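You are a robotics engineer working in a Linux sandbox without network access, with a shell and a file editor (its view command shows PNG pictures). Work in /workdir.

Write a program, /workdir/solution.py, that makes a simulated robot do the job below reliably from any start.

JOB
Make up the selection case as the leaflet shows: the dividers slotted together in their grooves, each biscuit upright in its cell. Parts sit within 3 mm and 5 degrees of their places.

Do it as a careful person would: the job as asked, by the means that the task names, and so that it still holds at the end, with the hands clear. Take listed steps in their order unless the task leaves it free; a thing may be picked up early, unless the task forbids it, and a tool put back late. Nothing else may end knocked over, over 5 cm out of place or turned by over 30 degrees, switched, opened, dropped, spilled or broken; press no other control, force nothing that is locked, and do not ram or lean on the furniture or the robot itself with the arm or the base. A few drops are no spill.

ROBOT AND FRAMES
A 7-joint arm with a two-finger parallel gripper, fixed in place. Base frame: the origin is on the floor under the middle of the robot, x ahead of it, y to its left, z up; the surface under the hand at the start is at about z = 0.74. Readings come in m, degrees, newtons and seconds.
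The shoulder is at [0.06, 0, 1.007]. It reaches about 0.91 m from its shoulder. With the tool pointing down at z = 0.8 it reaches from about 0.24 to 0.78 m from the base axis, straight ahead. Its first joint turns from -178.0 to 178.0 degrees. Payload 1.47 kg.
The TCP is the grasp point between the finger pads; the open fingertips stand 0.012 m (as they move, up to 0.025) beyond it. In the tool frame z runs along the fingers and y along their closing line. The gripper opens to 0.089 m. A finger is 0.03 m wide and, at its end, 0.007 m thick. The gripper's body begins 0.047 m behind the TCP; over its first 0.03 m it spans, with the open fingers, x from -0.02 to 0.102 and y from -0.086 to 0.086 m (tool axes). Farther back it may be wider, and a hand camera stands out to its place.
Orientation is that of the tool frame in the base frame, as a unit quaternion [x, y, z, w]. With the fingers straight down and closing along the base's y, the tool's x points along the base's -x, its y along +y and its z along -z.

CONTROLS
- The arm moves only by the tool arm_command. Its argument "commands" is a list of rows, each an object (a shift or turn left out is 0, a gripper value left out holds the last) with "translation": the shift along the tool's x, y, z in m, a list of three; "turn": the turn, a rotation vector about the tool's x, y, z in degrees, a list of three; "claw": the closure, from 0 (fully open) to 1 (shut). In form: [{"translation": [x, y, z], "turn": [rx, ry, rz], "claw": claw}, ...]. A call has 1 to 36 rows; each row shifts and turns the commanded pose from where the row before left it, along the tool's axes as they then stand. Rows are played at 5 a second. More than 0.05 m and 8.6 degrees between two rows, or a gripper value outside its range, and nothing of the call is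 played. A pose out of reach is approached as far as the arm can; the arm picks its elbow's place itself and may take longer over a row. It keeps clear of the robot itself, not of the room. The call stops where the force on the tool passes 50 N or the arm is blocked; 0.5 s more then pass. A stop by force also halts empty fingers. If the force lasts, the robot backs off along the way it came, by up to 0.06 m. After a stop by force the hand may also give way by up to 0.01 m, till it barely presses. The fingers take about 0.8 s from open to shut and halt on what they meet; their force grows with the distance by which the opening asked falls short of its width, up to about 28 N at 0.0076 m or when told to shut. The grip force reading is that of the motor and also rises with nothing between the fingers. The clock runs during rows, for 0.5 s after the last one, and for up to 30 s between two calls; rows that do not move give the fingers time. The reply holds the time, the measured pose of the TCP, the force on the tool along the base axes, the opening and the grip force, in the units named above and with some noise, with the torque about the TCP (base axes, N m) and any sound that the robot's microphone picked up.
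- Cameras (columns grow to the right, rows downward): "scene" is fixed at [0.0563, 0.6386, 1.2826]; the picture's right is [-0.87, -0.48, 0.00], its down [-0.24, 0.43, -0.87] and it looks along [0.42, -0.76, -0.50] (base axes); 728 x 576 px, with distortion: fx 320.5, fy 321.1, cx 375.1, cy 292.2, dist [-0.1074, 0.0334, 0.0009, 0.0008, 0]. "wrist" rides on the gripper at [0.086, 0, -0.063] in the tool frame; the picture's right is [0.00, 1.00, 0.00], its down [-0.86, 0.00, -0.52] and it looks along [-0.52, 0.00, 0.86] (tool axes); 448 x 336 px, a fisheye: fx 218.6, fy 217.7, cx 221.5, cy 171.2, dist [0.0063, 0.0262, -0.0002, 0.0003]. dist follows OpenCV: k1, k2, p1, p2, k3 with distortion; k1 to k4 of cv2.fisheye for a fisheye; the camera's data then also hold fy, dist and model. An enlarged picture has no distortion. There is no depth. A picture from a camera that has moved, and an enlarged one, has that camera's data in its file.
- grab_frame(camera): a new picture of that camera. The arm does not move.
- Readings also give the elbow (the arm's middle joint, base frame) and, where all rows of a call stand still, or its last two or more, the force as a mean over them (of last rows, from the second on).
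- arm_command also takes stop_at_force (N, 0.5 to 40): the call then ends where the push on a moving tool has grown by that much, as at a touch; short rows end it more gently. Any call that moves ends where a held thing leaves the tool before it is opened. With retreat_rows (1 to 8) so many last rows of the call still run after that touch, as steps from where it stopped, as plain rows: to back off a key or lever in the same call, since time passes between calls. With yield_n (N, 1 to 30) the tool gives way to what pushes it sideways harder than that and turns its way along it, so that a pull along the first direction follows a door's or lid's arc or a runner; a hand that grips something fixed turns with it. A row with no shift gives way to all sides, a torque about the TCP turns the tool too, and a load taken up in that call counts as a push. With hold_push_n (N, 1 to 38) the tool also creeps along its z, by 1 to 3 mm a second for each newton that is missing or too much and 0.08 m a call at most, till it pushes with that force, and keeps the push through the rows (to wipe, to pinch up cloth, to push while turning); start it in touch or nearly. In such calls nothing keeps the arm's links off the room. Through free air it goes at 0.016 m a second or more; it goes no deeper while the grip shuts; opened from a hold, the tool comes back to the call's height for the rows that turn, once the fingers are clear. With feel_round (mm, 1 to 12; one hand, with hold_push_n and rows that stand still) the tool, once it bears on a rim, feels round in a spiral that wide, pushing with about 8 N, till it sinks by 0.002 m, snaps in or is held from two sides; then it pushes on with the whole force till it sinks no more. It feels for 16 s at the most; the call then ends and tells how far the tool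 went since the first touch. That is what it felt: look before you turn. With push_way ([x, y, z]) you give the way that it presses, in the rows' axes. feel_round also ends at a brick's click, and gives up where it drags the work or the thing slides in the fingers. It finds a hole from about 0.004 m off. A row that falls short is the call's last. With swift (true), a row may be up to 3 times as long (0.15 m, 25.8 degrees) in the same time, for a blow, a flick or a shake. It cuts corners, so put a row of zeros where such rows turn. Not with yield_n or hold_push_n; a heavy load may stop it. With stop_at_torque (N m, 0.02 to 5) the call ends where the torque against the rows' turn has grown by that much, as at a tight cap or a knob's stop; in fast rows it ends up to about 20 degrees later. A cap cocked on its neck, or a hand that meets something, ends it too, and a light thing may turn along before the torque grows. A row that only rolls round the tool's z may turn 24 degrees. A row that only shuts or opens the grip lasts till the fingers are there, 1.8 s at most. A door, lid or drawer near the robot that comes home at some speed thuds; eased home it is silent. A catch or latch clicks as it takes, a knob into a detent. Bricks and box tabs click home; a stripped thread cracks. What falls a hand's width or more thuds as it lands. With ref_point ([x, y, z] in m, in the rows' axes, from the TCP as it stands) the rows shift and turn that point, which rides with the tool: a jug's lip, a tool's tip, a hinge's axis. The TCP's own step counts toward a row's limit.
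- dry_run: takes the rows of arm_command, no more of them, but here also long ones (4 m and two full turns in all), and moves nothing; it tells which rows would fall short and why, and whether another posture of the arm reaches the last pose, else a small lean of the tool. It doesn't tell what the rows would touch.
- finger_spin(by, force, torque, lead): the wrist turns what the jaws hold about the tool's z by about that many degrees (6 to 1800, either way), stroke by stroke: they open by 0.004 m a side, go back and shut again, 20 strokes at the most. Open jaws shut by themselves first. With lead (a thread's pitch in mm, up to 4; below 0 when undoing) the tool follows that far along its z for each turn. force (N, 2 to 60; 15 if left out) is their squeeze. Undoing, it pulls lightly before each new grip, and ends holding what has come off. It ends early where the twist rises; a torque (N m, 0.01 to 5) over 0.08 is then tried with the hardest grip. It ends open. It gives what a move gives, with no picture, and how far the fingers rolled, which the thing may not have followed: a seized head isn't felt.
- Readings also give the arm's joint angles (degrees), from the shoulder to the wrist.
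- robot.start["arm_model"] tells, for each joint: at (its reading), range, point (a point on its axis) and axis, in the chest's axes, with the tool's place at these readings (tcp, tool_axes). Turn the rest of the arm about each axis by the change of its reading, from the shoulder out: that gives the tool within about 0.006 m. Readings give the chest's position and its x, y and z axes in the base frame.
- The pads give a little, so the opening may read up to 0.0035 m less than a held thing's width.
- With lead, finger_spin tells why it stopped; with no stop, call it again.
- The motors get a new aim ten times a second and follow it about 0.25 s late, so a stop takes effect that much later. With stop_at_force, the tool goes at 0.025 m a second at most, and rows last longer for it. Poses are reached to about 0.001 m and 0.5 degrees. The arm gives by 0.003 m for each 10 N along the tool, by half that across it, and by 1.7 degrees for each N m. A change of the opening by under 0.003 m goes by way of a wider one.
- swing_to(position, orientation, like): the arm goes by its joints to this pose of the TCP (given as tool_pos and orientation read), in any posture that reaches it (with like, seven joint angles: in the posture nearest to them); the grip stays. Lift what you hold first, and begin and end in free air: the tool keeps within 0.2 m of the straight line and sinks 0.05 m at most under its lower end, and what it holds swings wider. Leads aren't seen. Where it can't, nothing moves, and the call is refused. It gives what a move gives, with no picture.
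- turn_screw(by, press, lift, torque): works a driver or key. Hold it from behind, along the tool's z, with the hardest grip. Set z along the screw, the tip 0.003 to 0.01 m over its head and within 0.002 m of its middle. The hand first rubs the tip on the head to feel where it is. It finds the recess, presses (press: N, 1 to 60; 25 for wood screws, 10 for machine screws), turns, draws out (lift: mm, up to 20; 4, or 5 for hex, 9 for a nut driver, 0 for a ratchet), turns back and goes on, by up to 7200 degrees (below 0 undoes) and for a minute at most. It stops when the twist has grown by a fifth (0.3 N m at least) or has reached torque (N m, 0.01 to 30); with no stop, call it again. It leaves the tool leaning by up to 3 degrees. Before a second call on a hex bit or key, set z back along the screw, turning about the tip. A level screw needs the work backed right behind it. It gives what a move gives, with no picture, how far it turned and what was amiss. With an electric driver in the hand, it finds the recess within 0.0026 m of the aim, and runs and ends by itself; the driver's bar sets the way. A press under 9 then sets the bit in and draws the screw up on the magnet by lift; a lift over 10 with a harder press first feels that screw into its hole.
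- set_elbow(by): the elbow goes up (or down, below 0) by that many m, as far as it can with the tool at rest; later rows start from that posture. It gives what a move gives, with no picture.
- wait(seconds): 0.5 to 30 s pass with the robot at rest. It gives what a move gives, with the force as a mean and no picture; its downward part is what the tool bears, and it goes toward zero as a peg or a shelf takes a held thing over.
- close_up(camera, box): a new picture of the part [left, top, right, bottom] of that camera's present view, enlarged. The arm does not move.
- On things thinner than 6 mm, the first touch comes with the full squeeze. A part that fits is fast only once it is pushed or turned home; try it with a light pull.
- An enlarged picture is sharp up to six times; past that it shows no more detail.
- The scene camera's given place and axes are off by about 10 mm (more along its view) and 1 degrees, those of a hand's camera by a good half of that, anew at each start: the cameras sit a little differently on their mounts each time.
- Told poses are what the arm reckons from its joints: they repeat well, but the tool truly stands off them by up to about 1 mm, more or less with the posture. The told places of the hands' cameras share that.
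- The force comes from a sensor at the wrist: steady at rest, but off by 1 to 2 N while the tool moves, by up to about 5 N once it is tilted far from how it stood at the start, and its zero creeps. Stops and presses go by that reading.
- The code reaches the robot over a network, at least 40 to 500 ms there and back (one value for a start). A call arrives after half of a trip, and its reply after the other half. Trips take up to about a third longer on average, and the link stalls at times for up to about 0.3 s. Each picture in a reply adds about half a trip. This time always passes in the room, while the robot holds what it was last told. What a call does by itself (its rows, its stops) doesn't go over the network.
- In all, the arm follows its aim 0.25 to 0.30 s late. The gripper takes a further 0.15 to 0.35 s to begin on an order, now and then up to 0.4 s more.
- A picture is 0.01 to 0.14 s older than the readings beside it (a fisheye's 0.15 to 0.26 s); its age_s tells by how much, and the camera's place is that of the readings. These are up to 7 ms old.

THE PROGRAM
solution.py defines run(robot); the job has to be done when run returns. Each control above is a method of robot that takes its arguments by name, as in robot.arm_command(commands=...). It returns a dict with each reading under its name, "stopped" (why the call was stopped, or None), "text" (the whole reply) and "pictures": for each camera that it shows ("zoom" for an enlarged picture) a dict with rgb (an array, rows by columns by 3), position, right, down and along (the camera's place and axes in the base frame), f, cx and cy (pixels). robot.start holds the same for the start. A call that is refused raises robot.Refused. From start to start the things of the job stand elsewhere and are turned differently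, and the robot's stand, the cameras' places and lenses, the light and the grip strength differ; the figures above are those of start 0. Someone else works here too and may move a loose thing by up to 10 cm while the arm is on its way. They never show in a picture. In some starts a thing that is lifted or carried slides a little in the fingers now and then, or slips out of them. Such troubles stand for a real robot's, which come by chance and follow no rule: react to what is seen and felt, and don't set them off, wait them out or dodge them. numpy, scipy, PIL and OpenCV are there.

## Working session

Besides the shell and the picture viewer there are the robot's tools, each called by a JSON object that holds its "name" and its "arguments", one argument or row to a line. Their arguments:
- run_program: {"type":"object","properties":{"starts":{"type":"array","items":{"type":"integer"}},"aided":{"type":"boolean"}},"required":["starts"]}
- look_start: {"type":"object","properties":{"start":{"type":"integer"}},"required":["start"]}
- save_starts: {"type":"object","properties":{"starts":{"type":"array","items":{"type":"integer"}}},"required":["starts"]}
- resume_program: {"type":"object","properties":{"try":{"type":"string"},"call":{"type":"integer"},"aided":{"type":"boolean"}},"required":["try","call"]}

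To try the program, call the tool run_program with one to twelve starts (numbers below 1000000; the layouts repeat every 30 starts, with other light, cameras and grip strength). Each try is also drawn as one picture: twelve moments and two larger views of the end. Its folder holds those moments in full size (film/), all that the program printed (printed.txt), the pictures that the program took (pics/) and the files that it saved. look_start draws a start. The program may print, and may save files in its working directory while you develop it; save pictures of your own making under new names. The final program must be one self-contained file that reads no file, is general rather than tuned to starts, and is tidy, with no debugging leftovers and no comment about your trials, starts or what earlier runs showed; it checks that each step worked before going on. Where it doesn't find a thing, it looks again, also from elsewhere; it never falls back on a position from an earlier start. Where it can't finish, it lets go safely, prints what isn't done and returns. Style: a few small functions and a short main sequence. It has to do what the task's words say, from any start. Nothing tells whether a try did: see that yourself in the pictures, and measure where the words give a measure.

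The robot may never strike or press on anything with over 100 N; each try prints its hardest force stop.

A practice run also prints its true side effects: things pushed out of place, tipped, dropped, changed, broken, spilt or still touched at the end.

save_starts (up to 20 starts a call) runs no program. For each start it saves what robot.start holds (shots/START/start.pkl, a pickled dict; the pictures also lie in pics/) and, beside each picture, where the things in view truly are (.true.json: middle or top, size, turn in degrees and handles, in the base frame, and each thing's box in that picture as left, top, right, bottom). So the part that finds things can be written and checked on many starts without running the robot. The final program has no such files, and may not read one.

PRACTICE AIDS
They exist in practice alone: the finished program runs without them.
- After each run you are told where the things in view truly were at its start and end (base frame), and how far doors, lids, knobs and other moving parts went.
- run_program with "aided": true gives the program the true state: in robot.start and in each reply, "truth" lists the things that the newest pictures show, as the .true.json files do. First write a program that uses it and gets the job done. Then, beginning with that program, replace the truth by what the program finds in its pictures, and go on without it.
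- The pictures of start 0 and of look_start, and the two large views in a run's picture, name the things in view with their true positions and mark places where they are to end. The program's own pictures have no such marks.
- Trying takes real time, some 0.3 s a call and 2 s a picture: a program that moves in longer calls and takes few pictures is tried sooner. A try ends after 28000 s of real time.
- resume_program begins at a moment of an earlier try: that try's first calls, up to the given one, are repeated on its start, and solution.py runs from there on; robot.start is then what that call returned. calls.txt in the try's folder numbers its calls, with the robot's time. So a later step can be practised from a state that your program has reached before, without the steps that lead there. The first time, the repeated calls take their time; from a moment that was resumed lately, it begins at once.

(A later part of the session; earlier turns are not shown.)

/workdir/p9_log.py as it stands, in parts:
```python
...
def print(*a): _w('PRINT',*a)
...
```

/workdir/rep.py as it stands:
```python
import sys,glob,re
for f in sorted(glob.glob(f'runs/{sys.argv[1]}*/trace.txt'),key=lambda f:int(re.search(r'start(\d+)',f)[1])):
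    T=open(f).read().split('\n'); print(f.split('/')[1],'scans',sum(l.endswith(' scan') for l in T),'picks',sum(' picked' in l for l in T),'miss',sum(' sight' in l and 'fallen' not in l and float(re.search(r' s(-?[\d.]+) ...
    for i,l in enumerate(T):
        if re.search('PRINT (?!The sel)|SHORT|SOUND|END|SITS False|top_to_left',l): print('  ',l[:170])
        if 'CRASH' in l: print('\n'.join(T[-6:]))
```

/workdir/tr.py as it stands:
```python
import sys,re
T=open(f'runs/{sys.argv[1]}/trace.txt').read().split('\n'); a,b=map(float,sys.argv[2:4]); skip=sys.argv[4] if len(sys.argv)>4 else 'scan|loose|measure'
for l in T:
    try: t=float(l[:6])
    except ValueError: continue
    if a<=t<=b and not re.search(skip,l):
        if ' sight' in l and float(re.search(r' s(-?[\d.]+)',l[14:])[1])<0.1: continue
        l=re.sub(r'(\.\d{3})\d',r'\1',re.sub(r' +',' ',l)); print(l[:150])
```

{"name": "run_program", "arguments": {
  "starts": [60,62,64,65,66,68],
  "aided": true
}}

```text
start 60: the program ran to its end; ended at 433 s after 269 calls; force stops 0; side effects: none; picture: runs/028_start60/film.png
truly, at the start (base frame, m): selection case middle [0.597, 0.047, 0.755], turned -98.0 degrees; cream divider middle [0.568, 0.287, 0.76], turned -66.0 degrees; cream divider middle [0.605, 0.303, 0.76], turned -66.0 degrees; black divider middle [0.641, 0.319, 0.76], turned -66.0 degrees; black divider middle [0.678, 0.335, 0.76], turned -66.0 degrees; iced gem middle [0.652, -0.277, 0.757], turned 69.0 degrees; chocolate cup middle [0.36, 0.091, 0.754], turned -144.0 degrees; pistachio macaron middle [0.786, -0.192, 0.754], turned 39.0 degrees; jam drop middle [0.329, -0.243, 0.754], turned 66.0 degrees; lemon round middle [0.82, -0.29, 0.754], turned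 -80.0 degrees; jam drop middle [0.529, -0.131, 0.757], turned -56.0 degrees; pistachio macaron middle [0.687, -0.13, 0.757], turned -33.0 degrees; chocolate cup middle [0.402, -0.166, 0.754], turned 4.0 degrees; iced gem middle [0.412, -0.012, 0.754], turned 157.0 degrees; fuse cap middle [0.528, 0.461, 0.751], turned 90.0 degrees; palm grip middle [0.468, 0.521, 0.753], turned 90.0 degrees
truly, at the end (base frame, m): selection case middle [0.597, 0.047, 0.755], turned -98.0 degrees; cream divider middle [0.566, 0.051, 0.758], turned -98.0 degrees; cream divider middle [0.628, 0.043, 0.758], turned -98.0 degrees; black divider middle [0.601, 0.078, 0.758], turned 172.0 degrees; black divider middle [0.593, 0.016, 0.758], turned 172.0 degrees; iced gem middle [0.652, -0.277, 0.757], turned 69.0 degrees; chocolate cup middle [0.36, 0.091, 0.754], turned -144.0 degrees; pistachio macaron middle [0.786, -0.192, 0.754], turned 39.0 degrees; jam drop middle [0.329, -0.243, 0.754], turned 66.0 degrees; lemon round middle [0.82, -0.29, 0.754], turned -80.0 degrees; jam drop middle [0.529, -0.131, 0.757], turned -56.0 degrees; pistachio macaron middle [0.687, -0.13, 0.757], turned -33.0 degrees; chocolate cup middle [0.402, -0.166, 0.754], turned 4.0 degrees; iced gem middle [0.412, -0.012, 0.754], turned 157.0 degrees; baking tray middle [0.593, -0.202, 0.744], turned -90.0 degrees

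start 62: the program ran to its end; ended at 690 s after 368 calls; force stops 0; side effects: none; picture: runs/028_start62/film.png
truly, at the start (base frame, m): selection case middle [0.611, 0.048, 0.755], turned -77.0 degrees; cream divider middle [0.566, 0.282, 0.76], turned -85.0 degrees; cream divider middle [0.605, 0.286, 0.76], turned -85.0 degrees; black divider middle [0.645, 0.289, 0.76], turned -85.0 degrees; black divider middle [0.685, 0.293, 0.76], turned -85.0 degrees; iced gem middle [0.369, -0.186, 0.754], turned -41.0 degrees; chocolate cup middle [0.398, -0.309, 0.754], turned -53.0 degrees; pistachio macaron middle [0.536, -0.273, 0.757], turned 110.0 degrees; jam drop middle [0.416, -0.095, 0.754], turned 74.0 degrees; lemon round middle [0.63, -0.284, 0.757], turned -7.0 degrees; jam drop middle [0.856, -0.208, 0.754], turned 109.0 degrees; pistachio macaron middle [0.428, 0.125, 0.754], turned -31.0 degrees; chocolate cup middle [0.443, 0.034, 0.754], turned 13.0 degrees; iced gem middle [0.596, -0.198, 0.757], turned 102.0 degrees; baking tray middle [0.593, -0.202, 0.744], turned -90.0 degrees
truly, at the end (base frame, m): selection case middle [0.61, 0.049, 0.755], turned -78.0 degrees; cream divider middle [0.58, 0.042, 0.758], turned -78.0 degrees; cream divider middle [0.64, 0.055, 0.758], turned -77.0 degrees; black divider middle [0.617, 0.018, 0.758], turned -168.0 degrees; black divider middle [0.603, 0.079, 0.758], turned -167.0 degrees; iced gem middle [0.369, -0.186, 0.754], turned -41.0 degrees; chocolate cup middle [0.398, -0.309, 0.754], turned -53.0 degrees; pistachio macaron middle [0.536, -0.273, 0.757], turned 110.0 degrees; jam drop middle [0.416, -0.095, 0.754], turned 74.0 degrees; lemon round middle [0.63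, -0.284, 0.757], turned -7.0 degrees; jam drop middle [0.856, -0.208, 0.754], turned 109.0 degrees; pistachio macaron middle [0.428, 0.125, 0.754], turned -31.0 degrees; chocolate cup middle [0.443, 0.034, 0.754], turned 13.0 degrees; iced gem middle [0.596, -0.198, 0.757], turned 102.0 degrees; baking tray middle [0.593, -0.202, 0.744], turned -90.0 degrees; selection leaflet middle [0.848, 0.055, 0.873], turned -90.0 degrees

start 64: the program ran to its end; ended at 714 s after 454 calls; force stops 0; side effects: none; picture: runs/028_start64/film.png
truly, at the start (base frame, m): selection case middle [0.583, 0.085, 0.755], turned -89.0 degrees; cream divider middle [0.523, 0.304, 0.76], turned -60.0 degrees; cream divider middle [0.558, 0.324, 0.76], turned -60.0 degrees; black divider middle [0.593, 0.344, 0.76], turned -60.0 degrees; black divider middle [0.627, 0.364, 0.76], turned -60.0 degrees; iced gem middle [0.581, -0.158, 0.757], turned 78.0 degrees; chocolate cup middle [0.349, -0.233, 0.754], turned 18.0 degrees; pistachio macaron middle [0.649, -0.211, 0.757], turned 101.0 degrees; jam drop middle [0.57, -0.24, 0.757], turned 124.0 degrees; lemon round middle [0.764, -0.16, 0.754], turned 139.0 degrees; jam drop middle [0.383, 0.074, 0.754], turned 130.0 degrees; pistachio macaron middle [0.753, -0.279, 0.754], turned -117.0 degrees; chocolate cup middle [0.4, -0.012, 0.754], turned 108.0 degrees; iced gem middle [0.511, -0.17, 0.757], turned -15.0 degrees; baking tray middle [0.593, -0.152, 0.744], turned -90.0 degrees
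truly, at the end (base frame, m): selection case middle [0.584, 0.087, 0.755], turned -88.0 degrees; cream divider middle [0.553, 0.086, 0.758], turned -88.0 degrees; cream divider middle [0.615, 0.088, 0.758], turned 92.0 degrees; black divider middle [0.583, 0.118, 0.758], turned -178.0 degrees; black divider middle [0.585, 0.056, 0.758], turned 2.0 degrees; iced gem middle [0.581, -0.158, 0.757], turned 78.0 degrees; chocolate cup middle [0.349, -0.233, 0.754], turned 18.0 degrees; pistachio macaron middle [0.649, -0.211, 0.757], turned 101.0 degrees; jam drop middle [0.57, -0.24, 0.757], turned 124.0 degrees; lemon round middle [0.764, -0.16, 0.754], turned 139.0 degrees; jam drop middle [0.383, 0.074, 0.754], turned 130.0 degrees; pistachio macaron middle [0.753, -0.279, 0.754], turned -117.0 degrees; chocolate cup middle [0.4, -0.012, 0.754], turned 108.0 degrees; iced gem middle [0.511, -0.17, 0.757], turned -15.0 degrees; baking tray middle [0.593, -0.152, 0.744], turned -90.0 degrees; selection leaflet middle [0.846, 0.111, 0.873], turned -89.0 degrees

start 65: the program ran to its end; ended at 458 s after 260 calls; force stops 0; side effects: sel divider2 is still touched; picture: runs/028_start65/film.png
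truly, at the start (base frame, m): selection case middle [0.596, 0.208, 0.755], turned -90.0 degrees; cream divider middle [0.468, 0.462, 0.76], turned -97.0 degrees; cream divider middle [0.508, 0.457, 0.76], turned -97.0 degrees; black divider middle [0.548, 0.453, 0.76], turned -97.0 degrees; black divider middle [0.588, 0.448, 0.76], turned -97.0 degrees; iced gem middle [0.439, 0.187, 0.754], turned 117.0 degrees; chocolate cup middle [0.331, 0.026, 0.754], turned 0.0 degrees; pistachio macaron middle [0.852, -0.17, 0.754], turned -107.0 degrees; jam drop middle [0.563, -0.135, 0.757], turned -44.0 degrees; lemon round middle [0.69, -0.106, 0.757], turned -84.0 degrees; jam drop middle [0.363, 0.123, 0.754], turned 131.0 degrees; pistachio macaron middle [0.669, 0.03, 0.757], turned 11.0 degrees; chocolate cup middle [0.521, -0.009, 0.757], turned 5.0 degrees; iced gem middle [0.419, -0.05, 0.754], turned 12.0 degrees; baking tray middle [0.594, -0.045, 0.744], turned -90.0 degrees
truly, at the end (base frame, m): selection case middle [0.596, 0.208, 0.755], turned -90.0 degrees; cream divider middle [0.565, 0.207, 0.758], turned 90.0 degrees; cream divider middle [0.627, 0.207, 0.758], turned -90.0 degrees; black divider middle [0.504, -0.002, 0.923], turned -112.0 degrees; black divider middle [0.586, 0.45, 0.76], turned -96.0 degrees; iced gem middle [0.439, 0.187, 0.754], turned 117.0 degrees; chocolate cup middle [0.331, 0.026, 0.754], turned 0.0 degrees; pistachio macaron middle [0.852, -0.17, 0.754], turned -107.0 degrees; jam drop middle [0.563, -0.135, 0.757], turned -44.0 degrees; lemon round middle [0.69, -0.106, 0.757], turned -84.0 degrees; jam drop middle [0.363, 0.123, 0.754], turned 131.0 degrees; pistachio macaron middle [0.669, 0.03, 0.757], turned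 11.0 degrees; chocolate cup middle [0.521, -0.009, 0.757], turned 5.0 degrees; iced gem middle [0.419, -0.05, 0.754], turned 12.0 degrees; baking tray middle [0.594, -0.045, 0.744], turned -90.0 degrees; selection leaflet middle [0.841, 0.189, 0.873], turned -86.0 degrees

start 66: the program ran to its end; ended at 758 s after 461 calls; force stops 0; side effects: none; picture: runs/028_start66/film.png
truly, at the start (base frame, m): selection case middle [0.504, 0.156, 0.755], turned -90.0 degrees; cream divider middle [0.552, 0.373, 0.76], turned -71.0 degrees; cream divider middle [0.589, 0.386, 0.76], turned -71.0 degrees; black divider middle [0.627, 0.399, 0.76], turned -71.0 degrees; black divider middle [0.665, 0.412, 0.76], turned -71.0 degrees; iced gem middle [0.86, -0.156, 0.754], turned 12.0 degrees; chocolate cup middle [0.676, 0.221, 0.754], turned 126.0 degrees; pistachio macaron middle [0.672, -0.164, 0.757], turned 44.0 degrees; jam drop middle [0.532, -0.108, 0.757], turned -142.0 degrees; lemon round middle [0.777, -0.128, 0.754], turned 124.0 degrees; jam drop middle [0.406, -0.119, 0.754], turned -163.0 degrees; pistachio macaron middle [0.431, -0.216, 0.754], turned -114.0 degrees; chocolate cup middle [0.614, -0.236, 0.754], turned 159.0 degrees; iced gem middle [0.396, -0.047, 0.754], turned -14.0 degrees; baking tray middle [0.593, -0.102, 0.744], turned -90.0 degrees; divider rack middle [0.608, 0.393, 0.748], turned -71.0 degrees
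truly, at the end (base frame, m): selection case middle [0.504, 0.156, 0.755], turned -90.0 degrees; cream divider middle [0.473, 0.156, 0.758], turned -90.0 degrees; cream divider middle [0.535, 0.156, 0.758], turned -90.0 degrees; black divider middle [0.505, 0.187, 0.758], turned -180.0 degrees; black divider middle [0.504, 0.125, 0.758], turned -180.0 degrees; iced gem middle [0.86, -0.156, 0.754], turned 12.0 degrees; chocolate cup middle [0.676, 0.221, 0.754], turned 126.0 degrees; pistachio macaron middle [0.672, -0.164, 0.757], turned 44.0 degrees; jam drop middle [0.532, -0.108, 0.757], turned -142.0 degrees; lemon round middle [0.777, -0.128, 0.754], turned 124.0 degrees; jam drop middle [0.406, -0.119, 0.754], turned -163.0 degrees; pistachio macaron middle [0.431, -0.216, 0.754], turned -114.0 degrees; chocolate cup middle [0.614, -0.236, 0.754], turned 159.0 degrees; iced gem middle [0.396, -0.047, 0.754], turned -14.0 degrees; baking tray middle [0.593, -0.102, 0.744], turned -90.0 degrees

start 68: the program ran to its end; ended at 1741 s after 929 calls; force stops 0; side effects: none; picture: runs/028_start68/film.png
truly, at the start (base frame, m): selection case middle [0.499, 0.166, 0.755], turned -1.0 degrees; cream divider middle [0.572, 0.399, 0.76], turned -87.0 degrees; cream divider middle [0.612, 0.401, 0.76], turned -87.0 degrees; black divider middle [0.652, 0.402, 0.76], turned -87.0 degrees; black divider middle [0.692, 0.404, 0.76], turned -87.0 degrees; iced gem middle [0.361, -0.14, 0.754], turned 45.0 degrees; chocolate cup middle [0.576, -0.174, 0.757], turned -10.0 degrees; pistachio macaron middle [0.668, -0.053, 0.757], turned -175.0 degrees; jam drop middle [0.642, -0.179, 0.757], turned -66.0 degrees; lemon round middle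 [0.766, -0.235, 0.754], turned -168.0 degrees; jam drop middle [0.676, 0.105, 0.754], turned 20.0 degrees; pistachio macaron middle [0.552, -0.107, 0.757], turned 165.0 degrees; chocolate cup middle [0.44, -0.203, 0.754], turned 61.0 degrees; iced gem middle [0.817, -0.169, 0.754], turned -87.0 degrees; baking tray middle [0.593, -0.102, 0.744], turned -90.0 degrees
truly, at the end (base frame, m): selection case middle [0.529, 0.101, 0.76], turned -22.0 degrees; cream divider middle [0.518, 0.072, 0.764], turned 158.0 degrees; cream divider middle [0.543, 0.126, 0.775], turned 165.0 degrees; black divider middle [0.652, 0.401, 0.76], turned -87.0 degrees; black divider middle [0.556, 0.087, 0.791], turned -115.0 degrees; iced gem middle [0.361, -0.14, 0.754], turned 45.0 degrees; chocolate cup middle [0.576, -0.174, 0.757], turned -10.0 degrees; pistachio macaron middle [0.668, -0.053, 0.757], turned -175.0 degrees; jam drop middle [0.642, -0.179, 0.757], turned -66.0 degrees; lemon round middle [0.766, -0.235, 0.754], turned -168.0 degrees; jam drop middle [0.676, 0.105, 0.754], turned 20.0 degrees; pistachio macaron middle [0.552, -0.107, 0.757], turned 165.0 degrees; chocolate cup middle [0.44, -0.203, 0.754], turned 61.0 degrees; iced gem middle [0.817, -0.169, 0.754], turned -87.0 degrees; baking tray middle [0.593, -0.102, 0.744], turned -90.0 degrees
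```

```bash
cd /workdir && python3 rep.py 028 | cut -c1-160; grep DROPPED runs/028_start6[58]/trace.txt | cut -c1-200
```

```text
028_start60 scans 6 picks 9 miss 5
     50.9 PRINT cream divider for place (0, 0.5): injected drop
    149.2 PRINT cream divider for place (0, -0.5): stopped in row 5: the held thing left the tool; the commanded pose is now the measured one
    152.1 PRINT cream divider for place (0, -0.5): injected drop
    221.8 PRINT black divider for place (0.5, 0): injected drop
    291.8   top_to_left [  0.6658   0.3137   0.7559 113.    ] 0.3 {'tilt': 90, 'foot_top_z': [0.757, 0.761]}
    306.5 PRINT black divider for place (-0.5, 0): injected drop
    332.1   top_to_left [  0.6695   0.3165   0.7648 113.65  ] 0.3 {'tilt': 90, 'foot_top_z': [0.757, 0.761]}
    373.5   top_to_left [  0.5425   0.0064   0.7727 128.225 ] 0.31 {'tilt': 90, 'foot_top_z': [0.77, 0.774]}
    432.9 END [0.4 0.4 0.4 0.4] tilt 0.0 cpu 34
028_start62 scans 8 picks 12 miss 13
     61.4 PRINT cream divider for place (0, 0.5): injected drop
     91.0   SITS False cream [22.8 -0.  -0.1] s0.36
    180.0 PRINT cream divider for place (0, -0.5): injected drop
    324.7 PRINT black divider for place (0.5, 0): injected drop
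    369.2   top_to_left [  0.5968   0.1328   0.7721 230.    ] 0.37 {'tilt': 89, 'foot_top_z': [0.769, 0.776]}
    404.7   top_to_left [  0.5531   0.0879   0.77   417.75  ] 0.17 {'tilt': 90, 'foot_top_z': [0.77, 0.774]}
    518.2 PRINT black divider for place (-0.5, 0): injected drop
    689.3 END [0.6 0.5 0.6 0.9] tilt 0.0 cpu 48
028_start64 scans 9 picks 12 miss 16
     53.3 PRINT cream divider for place (0, 0.5): injected drop
     78.3   top_to_left [  0.5285   0.1885   0.7708 103.525 ] 0.49 {'tilt': 87, 'foot_top_z': [0.748, 0.793]}
    106.7   top_to_left [  0.5337   0.039    0.7727 136.7   ] 0.5 {'tilt': 90, 'foot_top_z': [0.77, 0.774]}
    162.4 PRINT cream divider for place (0, -0.5): injected drop
    187.0   top_to_left [  0.5659   0.33     0.7581 -60.1   ] 0.5 {'tilt': 90, 'foot_top_z': [0.757, 0.761]}
    231.4   top_to_left [  0.5354   0.036    0.7727 136.8   ] 0.49 {'tilt': 90, 'foot_top_z': [0.77, 0.774]}
    359.7 PRINT black divider for place (0.5, 0): injected drop
    442.3   top_to_left [  0.6328   0.3336   0.7545 114.4   ] 0.46 {'tilt': 90, 'foot_top_z': [0.757, 0.761]}
    457.2 PRINT black divider for place (-0.5, 0): injected drop
    541.6   top_to_left [  0.6345   0.333    0.7634 115.    ] 0.42 {'tilt': 90, 'foot_top_z': [0.757, 0.761]}
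    568.8   top_to_left [  0.5391   0.0345   0.77   136.725 ] 0.18 {'tilt': 90, 'foot_top_z': [0.77, 0.774]}
    603.2   SITS False black [-0.3 -0.2 14.2] s0.47
    617.0 PRINT black divider for place (-0.5, 0): stopped in row 5: the held thing left the tool; the commanded pose is now the measured one
    638.3   SITS False black [ 0.4 -0.7 14.7] s0.47
    714.2 END [0.1 0.1 0.1 0.1] tilt 0.0 cpu 55
028_start65 scans 5 picks 9 miss 6
     59.3 PRINT cream divider for place (0, 0.5): injected drop
     84.4   top_to_left [  0.4786   0.4616   0.7605 263.3   ] 0.41 {'tilt': 90, 'foot_top_z': [0.757, 0.761]}
    132.6   top_to_left [  0.5482   0.1595   0.775  135.95  ] 0.4 {'tilt': 90, 'foot_top_z': [0.77, 0.774]}
    195.7 PRINT cream divider for place (0, -0.5): injected drop
    339.1 PRINT black divider for place (0.5, 0): injected drop
    364.2   top_to_left [ 0.5233  0.3745  0.754  57.475 ] 0.25 {'tilt': 86, 'foot_top_z': [0.74, 0.774]}
    397.9   top_to_left [  0.5449   0.1611   0.77   135.125 ] 0.29 {'tilt': 90, 'foot_top_z': [0.77, 0.774]}
    420.7 SHORT time_s: 420.7
    420.7 PRINT black divider for place (0.5, 0): the arm fell short of its aim
    424.4 PRINT REFUSED SWING
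    427.8 SHORT time_s: 427.8
    427.8 PRINT black divider for place (0.5, 0): the arm fell short of its aim
    428.9 SHORT time_s: 428.9
    428.9 PRINT REFUSED SWING
    430.3 SHORT time_s: 430.3
    430.3 PRINT black divider for place (0.5, 0): the arm fell short of its aim
    431.4 SHORT time_s: 431.4
    431.4 PRINT REFUSED SWING
    432.7 SHORT time_s: 432.7
    432.7 PRINT black divider for place (0.5, 0): the arm fell short of its aim
    433.8 SHORT time_s: 433.8
    433.8 PRINT REFUSED SWING
    435.2 SHORT time_s: 435.2
    435.2 PRINT black divider for place (0.5, 0): the arm fell short of its aim
    436.2 SHORT time_s: 436.2
    436.2 PRINT REFUSED SWING
    437.6 SHORT time_s: 437.6
    437.6 PRINT black divider for place (0.5, 0): the arm fell short of its aim
    438.7 SHORT time_s: 438.7
    438.7 PRINT REFUSED SWING
    440.0 SHORT time_s: 440.0
    440.0 PRINT black divider for place (0.5, 0): the arm fell short of its aim
    441.1 SHORT time_s: 441.1
    441.1 PRINT REFUSED SWING
    442.5 SHORT time_s: 442.5
    442.5 PRINT black divider for place (0.5, 0): the arm fell short of its aim
    443.6 SHORT time_s: 443.6
    443.6 PRINT REFUSED SWING
    444.9 SHORT time_s: 444.9
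    444.9 PRINT black divider for place (0.5, 0): the arm fell short of its aim
    446.0 SHORT time_s: 446.0
    446.0 PRINT REFUSED SWING
    447.4 SHORT time_s: 447.4
    447.4 PRINT black divider for place (0.5, 0): the arm fell short of its aim
    448.4 SHORT time_s: 448.4
    448.4 PRINT REFUSED SWING
    449.9 SHORT time_s: 449.9
    449.9 PRINT black divider for place (0.5, 0): the arm fell short of its aim
    451.0 SHORT time_s: 451.0
    451.0 PRINT REFUSED SWING
    452.4 SHORT time_s: 452.4
    452.4 PRINT black divider for place (0.5, 0): the arm fell short of its aim
    453.4 SHORT time_s: 453.4
    453.4 PRINT REFUSED SWING
    454.8 SHORT time_s: 454.8
    454.8 PRINT black divider for place (0.5, 0): the arm fell short of its aim
    454.8 PRINT Stopped: the biscuits cannot go in without the dividers
    455.9 SHORT time_s: 455.9
    455.9 PRINT REFUSED SWING
    457.2 SHORT time_s: 457.2
    457.2 PRINT Not done: black divider for place (0.5, 0), black divider for place (-0.5, 0)
    457.2 END [  1.    1.  211.2 259. ] tilt 26.0 cpu 32
028_start66 scans 10 picks 12 miss 32
     52.4 PRINT cream divider for place (0, 0.5): injected drop
    112.6   top_to_left [  0.4497   0.0993   0.7749 128.525 ] 0.44 {'tilt': 90, 'foot_top_z': [0.77, 0.774]}
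    112.6   SITS False fallen cream [-1.8 10.4  4.9] s0.44
    141.5   top_to_left [  0.4559   0.1081   0.7746 135.025 ] 0.46 {'tilt': 90, 'foot_top_z': [0.77, 0.774]}
    196.5 PRINT cream divider for place (0, -0.5): injected drop
    338.7 PRINT black divider for place (0.5, 0): injected drop
    372.3   top_to_left [  0.6592   0.4026   0.7559 -75.325 ] 0.39 {'tilt': 90, 'foot_top_z': [0.757, 0.761]}
    388.4 SHORT time_s: 388.4
    388.4 PRINT black divider for place (0.5, 0): the arm fell short of its aim
    440.8   top_to_left [  0.6593   0.4025   0.7576 -75.25  ] 0.38 {'tilt': 90, 'foot_top_z': [0.757, 0.761]}
    456.7 SHORT time_s: 456.7
    456.7 PRINT black divider for place (0.5, 0): the arm fell short of its aim
    560.7   top_to_left [  0.663    0.4035   0.7575 -74.575 ] 0.41 {'tilt': 90, 'foot_top_z': [0.757, 0.761]}
    575.1 PRINT black divider for place (-0.5, 0): injected drop
    664.5   top_to_left [  0.6256   0.3904   0.7528 -57.025 ] 0.38 {'tilt': 90, 'foot_top_z': [0.757, 0.761]}
    702.8   top_to_left [  0.4568   0.106    0.77   135.1   ] 0.34 {'tilt': 90, 'foot_top_z': [0.77, 0.774]}
    757.2 END [0. 0. 1. 0.] tilt 0.0 cpu 58
028_start68 scans 41 picks 17 miss 29
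     60.6 PRINT cream divider for place (0, 0.5): injected drop
    149.9 PRINT cream divider for place (0, -0.5): injected drop
    178.3   top_to_left [  0.5635   0.371    0.7565 -70.775 ] 0.52 {'tilt': 91, 'foot_top_z': [0.746, 0.767]}
    212.8   top_to_left [  0.4498   0.1181   0.7713 133.15  ] 0.5 {'tilt': 90, 'foot_top_z': [0.77, 0.774]}
    312.0 PRINT black divider for place (0.5, 0): injected drop
    399.9 PRINT black divider for place (0.5, 0): the divider does not go into its grooves
    435.8   SITS False black [ 3.4 11.4 27.8] s0.47
    501.3 PRINT black divider for place (0.5, 0): the hand cannot get there
    540.1   SITS False black [ 5.6 11.4 24.2] s0.17
    616.5 PRINT black divider for place (0.5, 0): the case cannot be measured
    688.3 PRINT black divider for place (0.5, 0): the case or the leaflet is not to be seen
    716.2   SITS False black [-2.4 -9.5 31.3] s0.17
    793.0 PRINT black divider for place (0.5, 0): the case cannot be measured
    870.9 PRINT black divider for place (0.5, 0): the case or the leaflet is not to be seen
    937.7 PRINT black divider for place (0.5, 0): the case or the leaflet is not to be seen
   1053.2 PRINT black divider for place (0.5, 0): the case cannot be measured
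   1089.6   SITS False black [5.  1.4 5.8] s0.52
   1163.5 PRINT black divider for place (0.5, 0): the case cannot be measured
   1196.4   SITS False black [4.7 1.6 5.9] s0.53
   1270.5 PRINT black divider for place (0.5, 0): the case cannot be measured
   1301.3   SITS False black [ 3.   2.7 19.8] s0.56
   1376.3 PRINT black divider for place (0.5, 0): the case cannot be measured
   1414.5   SITS False black [ 3.6  1.7 19.5] s0.54
   1491.4 PRINT black divider for place (0.5, 0): the case cannot be measured
   1528.8   SITS False black [ 2.2  1.6 31.8] s0.45
   1605.8 PRINT black divider for place (0.5, 0): the case cannot be measured
   1644.9   SITS False black [-1.6 -1.2 30.3] s0.41
   1726.0 PRINT black divider for place (0.5, 0): the case cannot be measured
   1726.0 PRINT Stopped: the biscuits cannot go in without the dividers
   1740.3 PRINT Not done: black divider for place (0.5, 0), black divider for place (-0.5, 0)
   1740.3 END [ 5.4  5.  33.1 69.7] tilt 19.0 cpu 148
runs/028_start65/trace.txt:  59.3 DROPPED 0 ([0.508, 0.457, 0.76], -97.0, 0, [0.748, 0.772])
runs/028_start65/trace.txt: 195.7 DROPPED 1 ([0.511, 0.443, 0.769], -95.0, 0, [0.757, 0.781])
runs/028_start65/trace.txt: 339.1 DROPPED 4 ([0.524, 0.377, 0.757], -123.0, 86, [0.74, 0.774])
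runs/028_start68/trace.txt:  60.6 DROPPED 2 ([0.552, 0.368, 0.766], -70.0, 9, [0.74, 0.791])
runs/028_start68/trace.txt: 149.9 DROPPED 3 ([0.564, 0.371, 0.757], -71.0, 91, [0.746, 0.767])
runs/028_start68/trace.txt: 312.0 DROPPED 3 ([0.635, 0.282, 0.763], -89.0, 7, [0.74, 0.786])
```

```bash
cd /workdir && python3 tr.py 028_start65 395 431 'sight.*fallen|loose' | cut -c1-260; echo; awk '$1>=420 && $1<=429 || !($1+0>0)' runs/028_start65/trace.txt | head -50 | cut -c1-260
```

```text
 397.9 top_to_left [ 0.544 0.161 0.77 135.125 ] 0.29 {'tilt': 90, 'foot_top_z': [0.77, 0.774]}
 397.9 SITS True fallen black [ 2.9 -0.2 0. ] s0.29
 409.4 lower [0.3 0.3 0.4] [0.5, -1.0, -0.1]
 412.8 picked [ 0.538 0.155 0.786 135.157 -0.012 -45.310] 0.004 20.8
 420.7 SHORT time_s: 420.7
 420.7 PRINT black divider for place (0.5, 0): the arm fell short of its aim
 424.4 UNWIND [ 0.5 -0.1 1.02 -0. 0.46 -0.11] [-47.5, 36.6, 61.5, 75.5, 148.2, -85.4, -168.9]
 424.4 PRINT REFUSED SWING
 424.4 SET_DOWN
 427.8 SHORT time_s: 427.8
 427.8 PRINT black divider for place (0.5, 0): the arm fell short of its aim
 428.9 SHORT time_s: 428.9
 428.9 UNWIND [ 0.52 0.02 0.93 65.22 0.45 -21.76] [-48.1, 71.5, 103.2, 116.6, 90.6, -94.6, -175.6]
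 428.9 PRINT REFUSED SWING
 428.9 SET_DOWN
 430.3 SHORT time_s: 430.3
 430.3 PRINT black divider for place (0.5, 0): the arm fell short of its aim

   0.0 UNWIND [   0.46    0.05    1.06 -180.     -0.      0.  ] [89.0, -41.0, -58.9, 113.9, -34.2, 90.2, -142.4]
 420.7 SHORT time_s: 420.7
tool_pos: [0.5797, 0.2377, 0.8284]
orientation: [1.0, 0.0, 0.004, 0.001]
ft_force: [0.8, -0.5, 0.2]
torque: [0.05, 0.12, 0.01]
gripper_width: 0.004
grasp_force: 20.7
joint angles: [19.0, 74.1, 34.7, 26.1, 146.3, -83.9, -146.5]
elbow: [0.328, 0.124, 1.0461]
out of reach, approached as f [19.0, 74.1, 34.7, 26.1, 146.3, -83.9, -146.5]
 420.7 PRINT black divider for place (0.5, 0): the arm fell short of its aim
 424.4 UNWIND [ 0.5  -0.1   1.02 -0.    0.46 -0.11] [-47.5, 36.6, 61.5, 75.5, 148.2, -85.4, -168.9]
 424.4 PRINT REFUSED SWING
 424.4   SET_DOWN
 427.8 SHORT time_s: 427.8
tool_pos: [0.5179, 0.0242, 0.929]
orientation: [0.826, 0.531, 0.106, 0.158]
ft_force: [0.4, -0.6, -0.2]
torque: [0.09, 0.05, 0.03]
gripper_width: 0.004
grasp_force: 20.7
joint angles: [-47.5, 71.7, 102.8, 116.3, 90.2, -94.5, -175.4]
elbow: [0.2828, -0.1681, 1.1101]
out of reach, approa [-47.5, 71.7, 102.8, 116.3, 90.2, -94.5, -175.4]
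 427.8 PRINT black divider for place (0.5, 0): the arm fell short of its aim
 428.9 SHORT time_s: 428.9
tool_pos: [0.5161, 0.0211, 0.9311]
orientation: [0.827, 0.53, 0.105, 0.157]
ft_force: [0.6, -0.3, -0.1]
torque: [0.05, 0.1, 0.01]
gripper_width: 0.004
grasp_force: 20.8
joint angles: [-48.1, 71.5, 103.2, 116.6, 90.6, -94.6, -175.6]
elbow: [0.281, -0.17, 1.1111]
out of reach, approached [-48.1, 71.5, 103.2, 116.6, 90.6, -94.6, -175.6]
 428.9 UNWIND [  0.52   0.02   0.93  65.22   0.45 -21.76] [-48.1, 71.5, 103.2, 116.6, 90.6, -94.6, -175.6]
 428.9 PRINT REFUSED SWING
 428.9   SET_DOWN
tool_pos: [0.515, 0.0269, 0.9275]
orientation: [0.815, 0.543, 0.115, 0.168]
ft_force: [0.3, -0.4, -0.3]
torque: [0.06, 0.03, 0.02]
gripper_width: 0.004
grasp_force: 20.8
joint angles: [-48.0, 72.6, 103.5, 119.0, 88.2, -94.8, -175.3]
elbow: [0.2829, -0.171, 1.1058]
out of reach, approac [-48.0, 72.6, 103.5, 119.0, 88.2, -94.8, -175.3]
tool_pos: [0.5132, 0.0233, 0.9297]
orientation: [0.815, 0.543, 0.115, 0.167]
```

```bash
cd /workdir && python3 tr.py 028_start68 60 620 'sight.*fallen|loose' | cut -c1-200
```

```text
 60.6 DROPPED 2 ([0.552, 0.368, 0.766], -70.0, 9, [0.74, 0.791])
 60.6 PRINT cream divider for place (0, 0.5): injected drop
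 60.6 scan
 76.7 measure 12 scan case [ 0.500 0.164 0.74 -1.25 ] s0.23 err [ 1.2 -1.2 0. ] dyaw -0.2 tilt 0
 88.8 sight 13 cream [ 0.611 0.400 0.748 -87.75 ] s0.52 err [-0.1 -0.7 0. ] dyaw -0.8 tilt 0
 91.2 tri 14 cream [ 0.611 0.400 0.748 -87.65 ] s0.36 err [-0.3 -0.7 0.4] dyaw -0.7 tilt 0
 99.7 lower [ 0.8 -0.1 -1. ] [-0.4, -0.3, 0.2]
 103.3 picked [ 0.612 0.400 0.779 92.430 -0.324 0.006] 0.003 22.9
 110.2 measure 16 install case [ 0.499 0.165 0.74 -1.35 ] s0.44 err [-0. -0.3 0. ] dyaw -0.3 tilt 0
 117.6 lower [ 0.1 -0.1 2.1] [-0.3, 0.4, 0.4]
 125.1 sight 17 cream [ 0.5 0.196 0.746 -1.45 ] s0.38 err [-0. -0.5 0. ] dyaw -0.4 tilt 0
 127.5 measure 18 approach case [ 0.499 0.165 0.74 -1.45 ] s0.45 err [ 0.2 -0.3 0. ] dyaw -0.5 tilt 0
 127.5 tri 18 cream [ 0.499 0.196 0.746 -1.45 ] s0.38 err [-0.1 -0.5 0.4] dyaw -0.4 tilt 0
 127.5 SITS True cream [-0.1 -0.2 0.4] s0.38
 127.5 INSTALL ('cream', 0, -0.5, 0, 0.746)
 131.8 sight 19 cream [ 0.551 0.370 0.748 -69.9 ] s0.24 err [-0.2 2.4 8. ] dyaw 0.1 tilt 9
 134.1 tri 20 cream [ 0.551 0.370 0.754 -69.9 ] s0.24 err [-0.4 2.4 14.6] dyaw 0.1 tilt 9
 134.1 RESCUE
 142.5 lower [0. 0.5 0.9] [-0.3, 0.3, 0.6]
 146.1 picked [ 0.551 0.370 0.787 -69.636 0.130 -0.188] 0.003 23.0
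 149.9 DROPPED 3 ([0.564, 0.371, 0.757], -71.0, 91, [0.746, 0.767])
 149.9 PRINT cream divider for place (0, -0.5): injected drop
 149.9 scan
 166.2 measure 25 scan case [ 0.500 0.164 0.74 -1.45 ] s0.24 err [ 1.2 -1.4 0. ] dyaw -0.5 tilt 0
 178.3 sight 26 cream [ 0.555 0.367 0.748 -71.3 ] s0.12 err [-8.8 -3.6 2. ] dyaw -0.3 tilt 91
 178.3 top_to_left [ 0.563 0.371 0.756 -70.775 ] 0.52 {'tilt': 91, 'foot_top_z': [0.746, 0.767]}
 178.3 RESCUE
 188.2 lower [ 0. 0.2 -0.5] [-0.1, 0.3, 0.5]
 191.6 picked [ 0.563 0.371 0.776 109.377 0.572 -0.015] 0.023 12.1
 201.7 measure 28 rescue case [ 0.498 0.165 0.74 -1.3 ] s0.25 err [-0.3 -0.3 0. ] dyaw -0.3 tilt 0
 201.7 SET_DOWN
 207.7 lower [ 0.5 0.1 13.1] [-0.2, 0.2, 0.4]
 212.8 top_to_left [ 0.449 0.118 0.771 133.15 ] 0.5 {'tilt': 90, 'foot_top_z': [0.77, 0.774]}
 212.8 SITS True fallen cream [-0.7 -0.6 1.3] s0.50
 224.4 lower [ 0.3 0.4 -0.5] [-0.4, -0.6, 0.3]
 228.1 picked [ 0.444 0.111 0.786 -46.236 0.425 45.166] 0.003 22.9
 234.3 measure 31 install case [ 0.499 0.165 0.74 -1.4 ] s0.49 err [ 0.1 -0.1 0. ] dyaw -0.4 tilt 0
 240.3 lower [0.4 0.2 0. ] [0.0, 0.3, 0.1]
 247.3 sight 32 cream [ 0.498 0.134 0.746 -1.65 ] s0.37 err [ 0.1 -0.1 0. ] dyaw 0.3 tilt 0
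 249.8 measure 33 approach case [ 0.499 0.165 0.74 -1.4 ] s0.43 err [ 0.3 -0.3 0. ] dyaw -0.4 tilt 0
 249.8 tri 33 cream [ 0.497 0.134 0.746 -1.65 ] s0.37 err [-0.1 -0.1 0.4] dyaw 0.3 tilt 0
 249.8 SITS True cream [-0.6 0.2 0.4] s0.37
 249.8 INSTALL ('black', 0.5, 0, 90, 0.746)
 256.1 sight 34 black [ 0.409 0.164 0.748 -91.15 ] s0.26 err [-242.3 -237.1 0. ] dyaw -3.1 tilt 0
 258.4 sight 35 black [ 0.409 0.165 0.748 -91.55 ] s0.19 err [-242.5 -236.6 0. ] dyaw -3.5 tilt 0
 260.8 scan
 274.6 measure 40 scan case [ 0.500 0.165 0.74 -1.35 ] s0.24 err [ 1.3 -0.1 0. ] dyaw -0.3 tilt 0
 282.3 sight 41 black [ 0.409 0.164 0.748 -91.2 ] s0.24 err [-242.5 -237.3 0. ] dyaw -3.2 tilt 0
 284.7 sight 42 black [ 0.409 0.165 0.748 -91.4 ] s0.17 err [-242.3 -236.8 0. ] dyaw -3.4 tilt 0
 293.1 sight 44 black [ 0.691 0.404 0.748 -87.3 ] s0.43 err [-0.4 0. 0. ] dyaw 0.7 tilt 0
 295.6 tri 45 black [ 0.691 0.404 0.748 -87.4 ] s0.44 err [-0.4 0. 0.6] dyaw 0.6 tilt 0
 304.3 lower [ 0.2 -0.3 0. ] [-0.2, -0.3, 0.4]
 307.9 picked [ 0.692 0.399 0.779 92.704 19.629 -0.056] 0.003 23.0
 312.0 DROPPED 3 ([0.635, 0.282, 0.763], -89.0, 7, [0.74, 0.786])
 312.0 PRINT black divider for place (0.5, 0): injected drop
 312.0 scan
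 325.0 measure 50 scan case [ 0.500 0.164 0.74 -1.45 ] s0.24 err [ 1.4 -1.2 0. ] dyaw -0.5 tilt 0
 334.8 sight 51 black [ 0.635 0.282 0.748 90.95 ] s0.22 err [-0. 0.4 8. ] dyaw -0.1 tilt 7
 337.3 tri 52 black [ 0.635 0.282 0.751 90.95 ] s0.19 err [ 0.2 0.4 11.1] dyaw -0.1 tilt 7
 344.2 lower [ 0.5 0.2 -0.3] [-0.5, 0.0, 0.7]
 347.7 picked [ 0.635 0.282 0.782 90.971 -0.403 0.246] 0.003 23.3
 353.3 measure 54 install case [ 0.498 0.165 0.74 -1.35 ] s0.44 err [-0.3 -0.1 0. ] dyaw -0.3 tilt 0
 359.7 lower [-0.6 -0.2 15.9] [0.7, -0.1, 0.4]
 361.3 lower [ 0.1 -0.1 13.7] [-0.6, -0.1, -1.2]
 362.8 lower [ 0.3 -0.3 13.5] [-0.5, 0.0, -1.0]
 368.9 lower [ 0.5 -0.1 14. ] [-0.1, 0.0, -1.8]
 370.4 lower [ 0.5 -0.2 13.9] [-0.1, 0.0, -1.9]
 371.9 lower [ 0.8 0. 12.7] [-0.8, -0.3, -1.6]
 378.2 lower [-0.2 -0.2 13.9] [-0.3, 0.4, -2.0]
 379.7 lower [ 0.2 0. 13. ] [-0.4, -0.1, -2.3]
 381.3 lower [ 0.4 0.2 12.2] [0.2, -0.1, -1.6]
 387.4 lower [-0.3 -0.6 13.7] [-0.2, -0.4, -1.4]
 389.0 lower [-0.2 -0.3 13.3] [-0.4, -0.1, -2.0]
 390.5 lower [ 0.3 -0.5 12.2] [-0.2, 0.0, -2.1]
 396.8 lower [ 0. -0.1 13.6] [-0.5, -0.2, -1.9]
 398.3 lower [ 0.3 -0.3 12.8] [-0.4, -0.2, -1.7]
 399.9 lower [-0.2 0.2 11.6] [-0.6, -0.1, 0.1]
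 399.9 PRINT black divider for place (0.5, 0): the divider does not go into its grooves
 399.9 SET_DOWN
 404.3 lower [-1.2 0.5 45. ] [-0.5, 0.0, -2.7]
 408.1 scan
 420.4 measure 58 scan case [0.614 0.275 0.74 0.2 ] s0.02 err [ 9.2 -4.2 0. ] dyaw -0.8 tilt 9
 428.3 sight 59 black [ 0.633 0.280 0.748 -88.25 ] s0.47 err [ -2.4 -0.1 -16. ] dyaw -0.2 tilt 9
 430.8 measure 60 approach case [0.615 0.280 0.74 1.9 ] s-0.03 err [10.1 0.9 0. ] dyaw 0.9 tilt 9
 430.8 tri 60 black [ 0.634 0.280 0.770 -88.25 ] s0.14 err [-1.9 -0.4 6.2] dyaw -0.2 tilt 9
 433.4 sight 61 black [ 0.633 0.273 0.748 -88.45 ] s0.49 err [ -2.7 -7.1 -16. ] dyaw -0.4 tilt 9
 435.8 measure 62 approach case [ 0.619 0.279 0.74 -1.05 ] s0.02 err [14.3 -0.6 0. ] dyaw -2.0 tilt 9
 435.8 tri 62 black [ 0.633 0.279 0.773 -88.35 ] s0.47 err [-2.2 -1.7 9.8] dyaw -0.3 tilt 9
 435.8 SITS False black [ 3.4 11.4 27.8] s0.47
 435.8 RESCUE
 444.2 lower [-0.4 0.6 0.7] [-0.2, -0.1, 0.9]
 448.1 picked [ 0.633 0.279 0.806 92.105 0.397 -0.412] 0.003 23.5
 454.9 measure 64 rescue case [ 0.606 0.275 0.74 -0.55 ] s0.05 err [ 1.2 -5.9 0. ] dyaw -1.5 tilt 9
 459.9 measure 66 rescue case [ 0.606 0.275 0.74 -0.5 ] s0.05 err [ 1. -5.9 0. ] dyaw -1.5 tilt 9
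 459.9 scan
 472.9 measure 70 scan case [0.613 0.275 0.74 0.55 ] s0.02 err [ 8.4 -5.5 0. ] dyaw -0.5 tilt 9
 482.8 measure 72 rescue case [ 0.606 0.274 0.74 -1.05 ] s0.05 err [ 1.4 -6.9 0. ] dyaw -2.0 tilt 9
 488.1 measure 74 rescue case [ 0.606 0.274 0.74 -0.85 ] s0.05 err [ 1.3 -6.1 0. ] dyaw -1.8 tilt 9
 488.1 scan
 501.3 measure 78 scan case [0.601 0.282 0.74 4.45 ] s0.02 err [-4. 1.1 0. ] dyaw 3.5 tilt 9
 501.3 PRINT black divider for place (0.5, 0): the hand cannot get there
 501.3 SET_DOWN
 513.2 lower [-0.2 0.2 21. ] [-1.0, -0.2, 0.0]
 517.0 scan
 529.7 measure 82 scan case [0.613 0.275 0.74 1. ] s0.02 err [ 8.3 -4.4 0. ] dyaw -1.0 tilt 9
 537.7 sight 83 black [ 0.632 0.281 0.748 -87.6 ] s0.49 err [ -2.9 0.6 -16. ] dyaw 0.4 tilt 9
 540.1 measure 84 approach case [0.622 0.278 0.74 0.4 ] s-0.01 err [17.8 -1.9 0. ] dyaw -1.6 tilt 9
 540.1 tri 84 black [ 0.632 0.281 0.770 -87.5 ] s0.17 err [-2.2 0.5 6.2] dyaw 0.5 tilt 9
 540.1 SITS False black [ 5.6 11.4 24.2] s0.17
 540.1 RESCUE
 550.0 lower [ 0.4 -0.2 -0.5] [-0.1, 0.0, 0.7]
 553.7 picked [ 0.633 0.281 0.802 92.107 -0.33 -0.318] 0.003 23.4
 560.6 measure 86 rescue case [ 0.602 0.278 0.74 -1.25 ] s0.04 err [ 1.6 -6.3 0. ] dyaw -3.2 tilt 9
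 565.6 measure 88 rescue case [ 0.602 0.278 0.74 -1.25 ] s0.05 err [ 1.6 -6.8 0. ] dyaw -3.2 tilt 9
 565.6 scan
 578.8 measure 92 scan case [0.598 0.281 0.74 1.45 ] s0.05 err [-2.1 -3.8 0. ] dyaw -0.5 tilt 9
 588.4 measure 94 rescue case [0.600 0.280 0.74 1.2 ] s0.03 err [-0.1 -4.4 0. ] dyaw -0.8 tilt 9
 593.4 measure 96 rescue case [0.601 0.28 0.74 1.2 ] s0.04 err [ 0.6 -5. 0. ] dyaw -0.8 tilt 9
 593.4 scan
 606.6 measure 100 scan case [0.598 0.280 0.74 1.4 ] s0.05 err [-2.4 -4.2 0. ] dyaw -0.6 tilt 9
 616.5 measure 102 rescue case [0.601 0.280 0.74 1. ] s0.04 err [ 0.1 -4.9 0. ] dyaw -1.0 tilt 9
 616.5 PRINT black divider for place (0.5, 0): the case cannot be measured
 616.5 SET_DOWN
```

```bash
cd /workdir && python3 tr.py 028_start64 540 715 'sight.*fallen|loose|measure' | cut -c1-170; grep -n "" runs/028_start65/calls.txt | sed -n '222,232p' | cut -c1-150
```

```text
 541.6 top_to_left [ 0.634 0.333 0.763 115. ] 0.42 {'tilt': 90, 'foot_top_z': [0.757, 0.761]}
 541.6 RESCUE
 549.9 lower [ 0.2 0.4 -0.7] [0.4, -0.1, -0.1]
 553.0 picked [ 0.634 0.333 0.783 -64.837 -0.316 0.070] 0.024 10.8
 559.1 SET_DOWN
 564.5 lower [ 1. -0.1 12.3] [0.1, -0.3, 0.1]
 568.8 top_to_left [ 0.539 0.034 0.77 136.725 ] 0.18 {'tilt': 90, 'foot_top_z': [0.77, 0.774]}
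 568.8 SITS True fallen black [-4.1 -0.7 0. ] s0.18
 578.6 lower [ 0.5 -0. -0.2] [-0.1, -0.2, -1.9]
 581.7 picked [ 0.532 0.026 0.786 -43.241 0.149 44.949] 0.004 25.3
 592.5 lower [-0.3 -0.1 14.3] [0.4, -0.5, -0.5]
 593.9 lower [ 0.6 -0.2 12.7] [0.2, -0.4, -0.4]
 595.6 lower [ 0.4 -0.3 6.3] [0.4, -0.4, -0.5]
 601.4 sight 122 black [ 0.586 0.056 0.746 181.75 ] s0.45 err [ 4.6 1.1 -6. ] dyaw -0.2 tilt 5
 603.2 tri 123 black [ 0.586 0.056 0.760 181.75 ] s0.47 err [4.1 1.1 8.2] dyaw -0.2 tilt 5
 603.2 SITS False black [-0.3 -0.2 14.2] s0.47
 603.2 RESCUE
 611.8 lower [0.7 0.2 0.5] [0.3, -0.3, 0.0]
 615.4 STOP stopped in row 5: the held thing left the tool; the commanded pose is now the me [0.587, 0.056, 0.817] 0.0
 617.0 scan
 636.5 sight 128 black [0.586 0.056 0.748 1.65 ] s0.46 err [ 4.4 0.7 -4. ] dyaw 0.7 tilt 5
 638.3 tri 129 black [0.585 0.056 0.760 1.45 ] s0.47 err [3.3 0.6 8.7] dyaw 0.5 tilt 5
 638.3 SITS False black [ 0.4 -0.7 14.7] s0.47
 638.3 RESCUE
 645.6 lower [-0.2 -0.1 -0.7] [0.4, -0.2, -0.2]
 648.6 picked [ 0.585 0.056 0.792 1.375 -0. 0. ] 0.004 25.8
 654.4 SET_DOWN
 659.4 lower [ 0.2 0. 12.3] [0.2, -0.4, 0.4]
 665.0 sight 132 black [ 0.535 0.039 0.77 137.15 ] s0.49 err [0.7 0.5 0. ] dyaw 0.1 tilt 0
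 666.8 tri 133 black [ 0.535 0.039 0.770 137.05 ] s0.49 err [0.7 0.5 0.5] dyaw 0.0 tilt 0
 666.8 SITS True black [ 3.8 -1.3 0.5] s0.49
 673.9 lower [ 0.2 -0.3 0.1] [0.2, -0.4, -0.3]
 677.1 picked [ 0.535 0.039 0.802 -42.56 -0.171 -0.189] 0.004 25.7
 687.8 lower [-0.2 0.5 2.4] [0.6, -0.2, 0.1]
 693.6 sight 136 black [ 0.586 0.056 0.746 182.05 ] s0.41 err [1.4 0.3 0. ] dyaw 0.1 tilt 0
 695.4 tri 137 black [ 0.586 0.056 0.746 182.05 ] s0.42 err [1.4 0.3 0. ] dyaw 0.1 tilt 0
 695.4 SITS True black [-0.8 -0.3 0. ] s0.42
 695.4 LOOK_OVER
 714.2 PRINT The selection case is made up.
 714.2 END [0.1 0.1 0.1 0.1] tilt 0.0 cpu 55
222:222 427.8 s arm_command
223:223 428.9 s arm_command
224:224 430.3 s arm_command
225:225 431.4 s arm_command
226:226 432.7 s arm_command
227:227 433.8 s arm_command
228:228 435.2 s arm_command
229:229 436.2 s arm_command
230:230 437.6 s arm_command
231:231 438.7 s arm_command
232:232 440.0 s arm_command
```

```bash
cd /workdir && python3 - <<'E'
import glob,re
n=0
for f in sorted(glob.glob('runs/0*/trace.txt')):
    T=open(f).read().split('\n')
    if any('DROPPED' in l for l in T): continue
    n+=1
    for l in T:
        if 'PRINT' in l and ('left the tool' in l or 'slipped' in l or 'grooves' in l): print(f.split('/')[1],l[:95])
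print(n)
E
```

```text
012_start31  263.6 PRINT Part(kind='jam', along=1, across=0, turn=0): stopped in row 9: the held thing left
012_start37  255.1 PRINT Part(kind='jam', along=1, across=0, turn=0): stopped in row 8: the held thing left
012_start46  238.4 PRINT Part(kind='jam', along=-1, across=0, turn=0): stopped in row 5: the held thing lef
014_start31  164.3 PRINT black divider for place (0.5, 0): stopped in row 1: the held thing left the tool; 
014_start31  329.2 PRINT black divider for place (0.5, 0): the divider does not go into its grooves
014_start31  615.0 PRINT pistachio biscuit for place (-1, 1): stopped in row 5: the held thing left the too
014_start32  297.7 PRINT jam biscuit for place (1, 0): stopped in row 3: the held thing left the tool; the 
014_start33  455.6 PRINT gem biscuit for place (1, 1): stopped in row 12: the held thing left the tool; the
014_start33  496.1 PRINT gem biscuit for place (1, 1): stopped in row 5: the held thing left the tool; the 
014_start33  535.0 PRINT gem biscuit for place (1, 1): stopped in row 1: the held thing left the tool; the 
014_start34  541.3 PRINT gem biscuit for place (-1, -1): stopped in row 5: the held thing left the tool; th
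014_start37   46.1 PRINT cream divider for place (0, 0.5): stopped in row 9: the held thing left the tool; 
014_start41   52.9 PRINT cream divider for place (0, 0.5): stopped in row 5: the held thing left the tool; 
014_start41  474.7 PRINT gem biscuit for place (1, 1): stopped in row 5: the held thing left the tool; the 
015_start31  162.1 PRINT cream divider for place (0, -0.5): stopped in row 8: the held thing left the tool;
015_start34  117.2 PRINT cream divider for place (0, 0.5): the divider does not go into its grooves
015_start34  205.6 PRINT black divider for place (0.5, 0): stopped in row 5: the held thing left the tool; 
015_start34  284.4 PRINT black divider for place (-0.5, 0): stopped in row 10: the held thing left the tool
015_start45  122.5 PRINT cream divider for place (0, 0.5): the divider does not go into its grooves
015_start45  213.7 PRINT cream divider for place (0, 0.5): the divider does not go into its grooves
015_start45  303.7 PRINT cream divider for place (0, 0.5): the divider does not go into its grooves
015_start45  396.9 PRINT cream divider for place (0, 0.5): the divider does not go into its grooves
015_start45  526.4 PRINT cream divider for place (0, -0.5): the divider does not go into its grooves
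015_start45  618.0 PRINT cream divider for place (0, -0.5): the divider does not go into its grooves
015_start45  708.7 PRINT cream divider for place (0, -0.5): the divider does not go into its grooves
015_start45  844.1 PRINT cream divider for place (0, -0.5): the divider does not go into its grooves
015_start45  937.2 PRINT cream divider for place (0, -0.5): the divider does not go into its grooves
015_start45 1057.5 PRINT cream divider for place (0, -0.5): the divider does not go into its grooves
015_start45 1201.6 PRINT cream divider for place (0, -0.5): the divider does not go into its grooves
015_start45 1292.7 PRINT cream divider for place (0, -0.5): the divider does not go into its grooves
015_start60  110.2 PRINT black divider for place (0.5, 0): stopped in row 1: the held thing left the tool; 
015_start60  376.6 PRINT chocolate biscuit for place (0, -1): stopped in row 10: the held thing left the to
015_start60  516.6 PRINT gem biscuit for place (1, 1): stopped in row 7: the held thing left the tool; the 
024_start108  364.2 PRINT pistachio biscuit for place (-1, 1): stopped in row 13: the held thing left the to
024_start31  215.4 PRINT lemon biscuit for place (0, 0): stopped in row 8: the held thing left the tool; th
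024_start34   80.9 PRINT cream divider for place (0, -0.5): stopped in row 5: the held thing left the tool;
024_start34  581.0 PRINT gem biscuit for place (-1, -1): stopped in row 9: the held thing left the tool; th
024_start41  165.6 PRINT black divider for place (-0.5, 0): stopped in row 7: the held thing left the tool;
025_start131  497.4 PRINT jam biscuit for place (1, 0): stopped in row 3: the held thing left the tool; the 
025_start134  621.7 PRINT pistachio biscuit for place (1, -1): stopped in row 1: the held thing left the too
027_start108   54.3 PRINT cream divider for place (0, 0.5): stopped in row 6: the held thing left the tool; 
91
```

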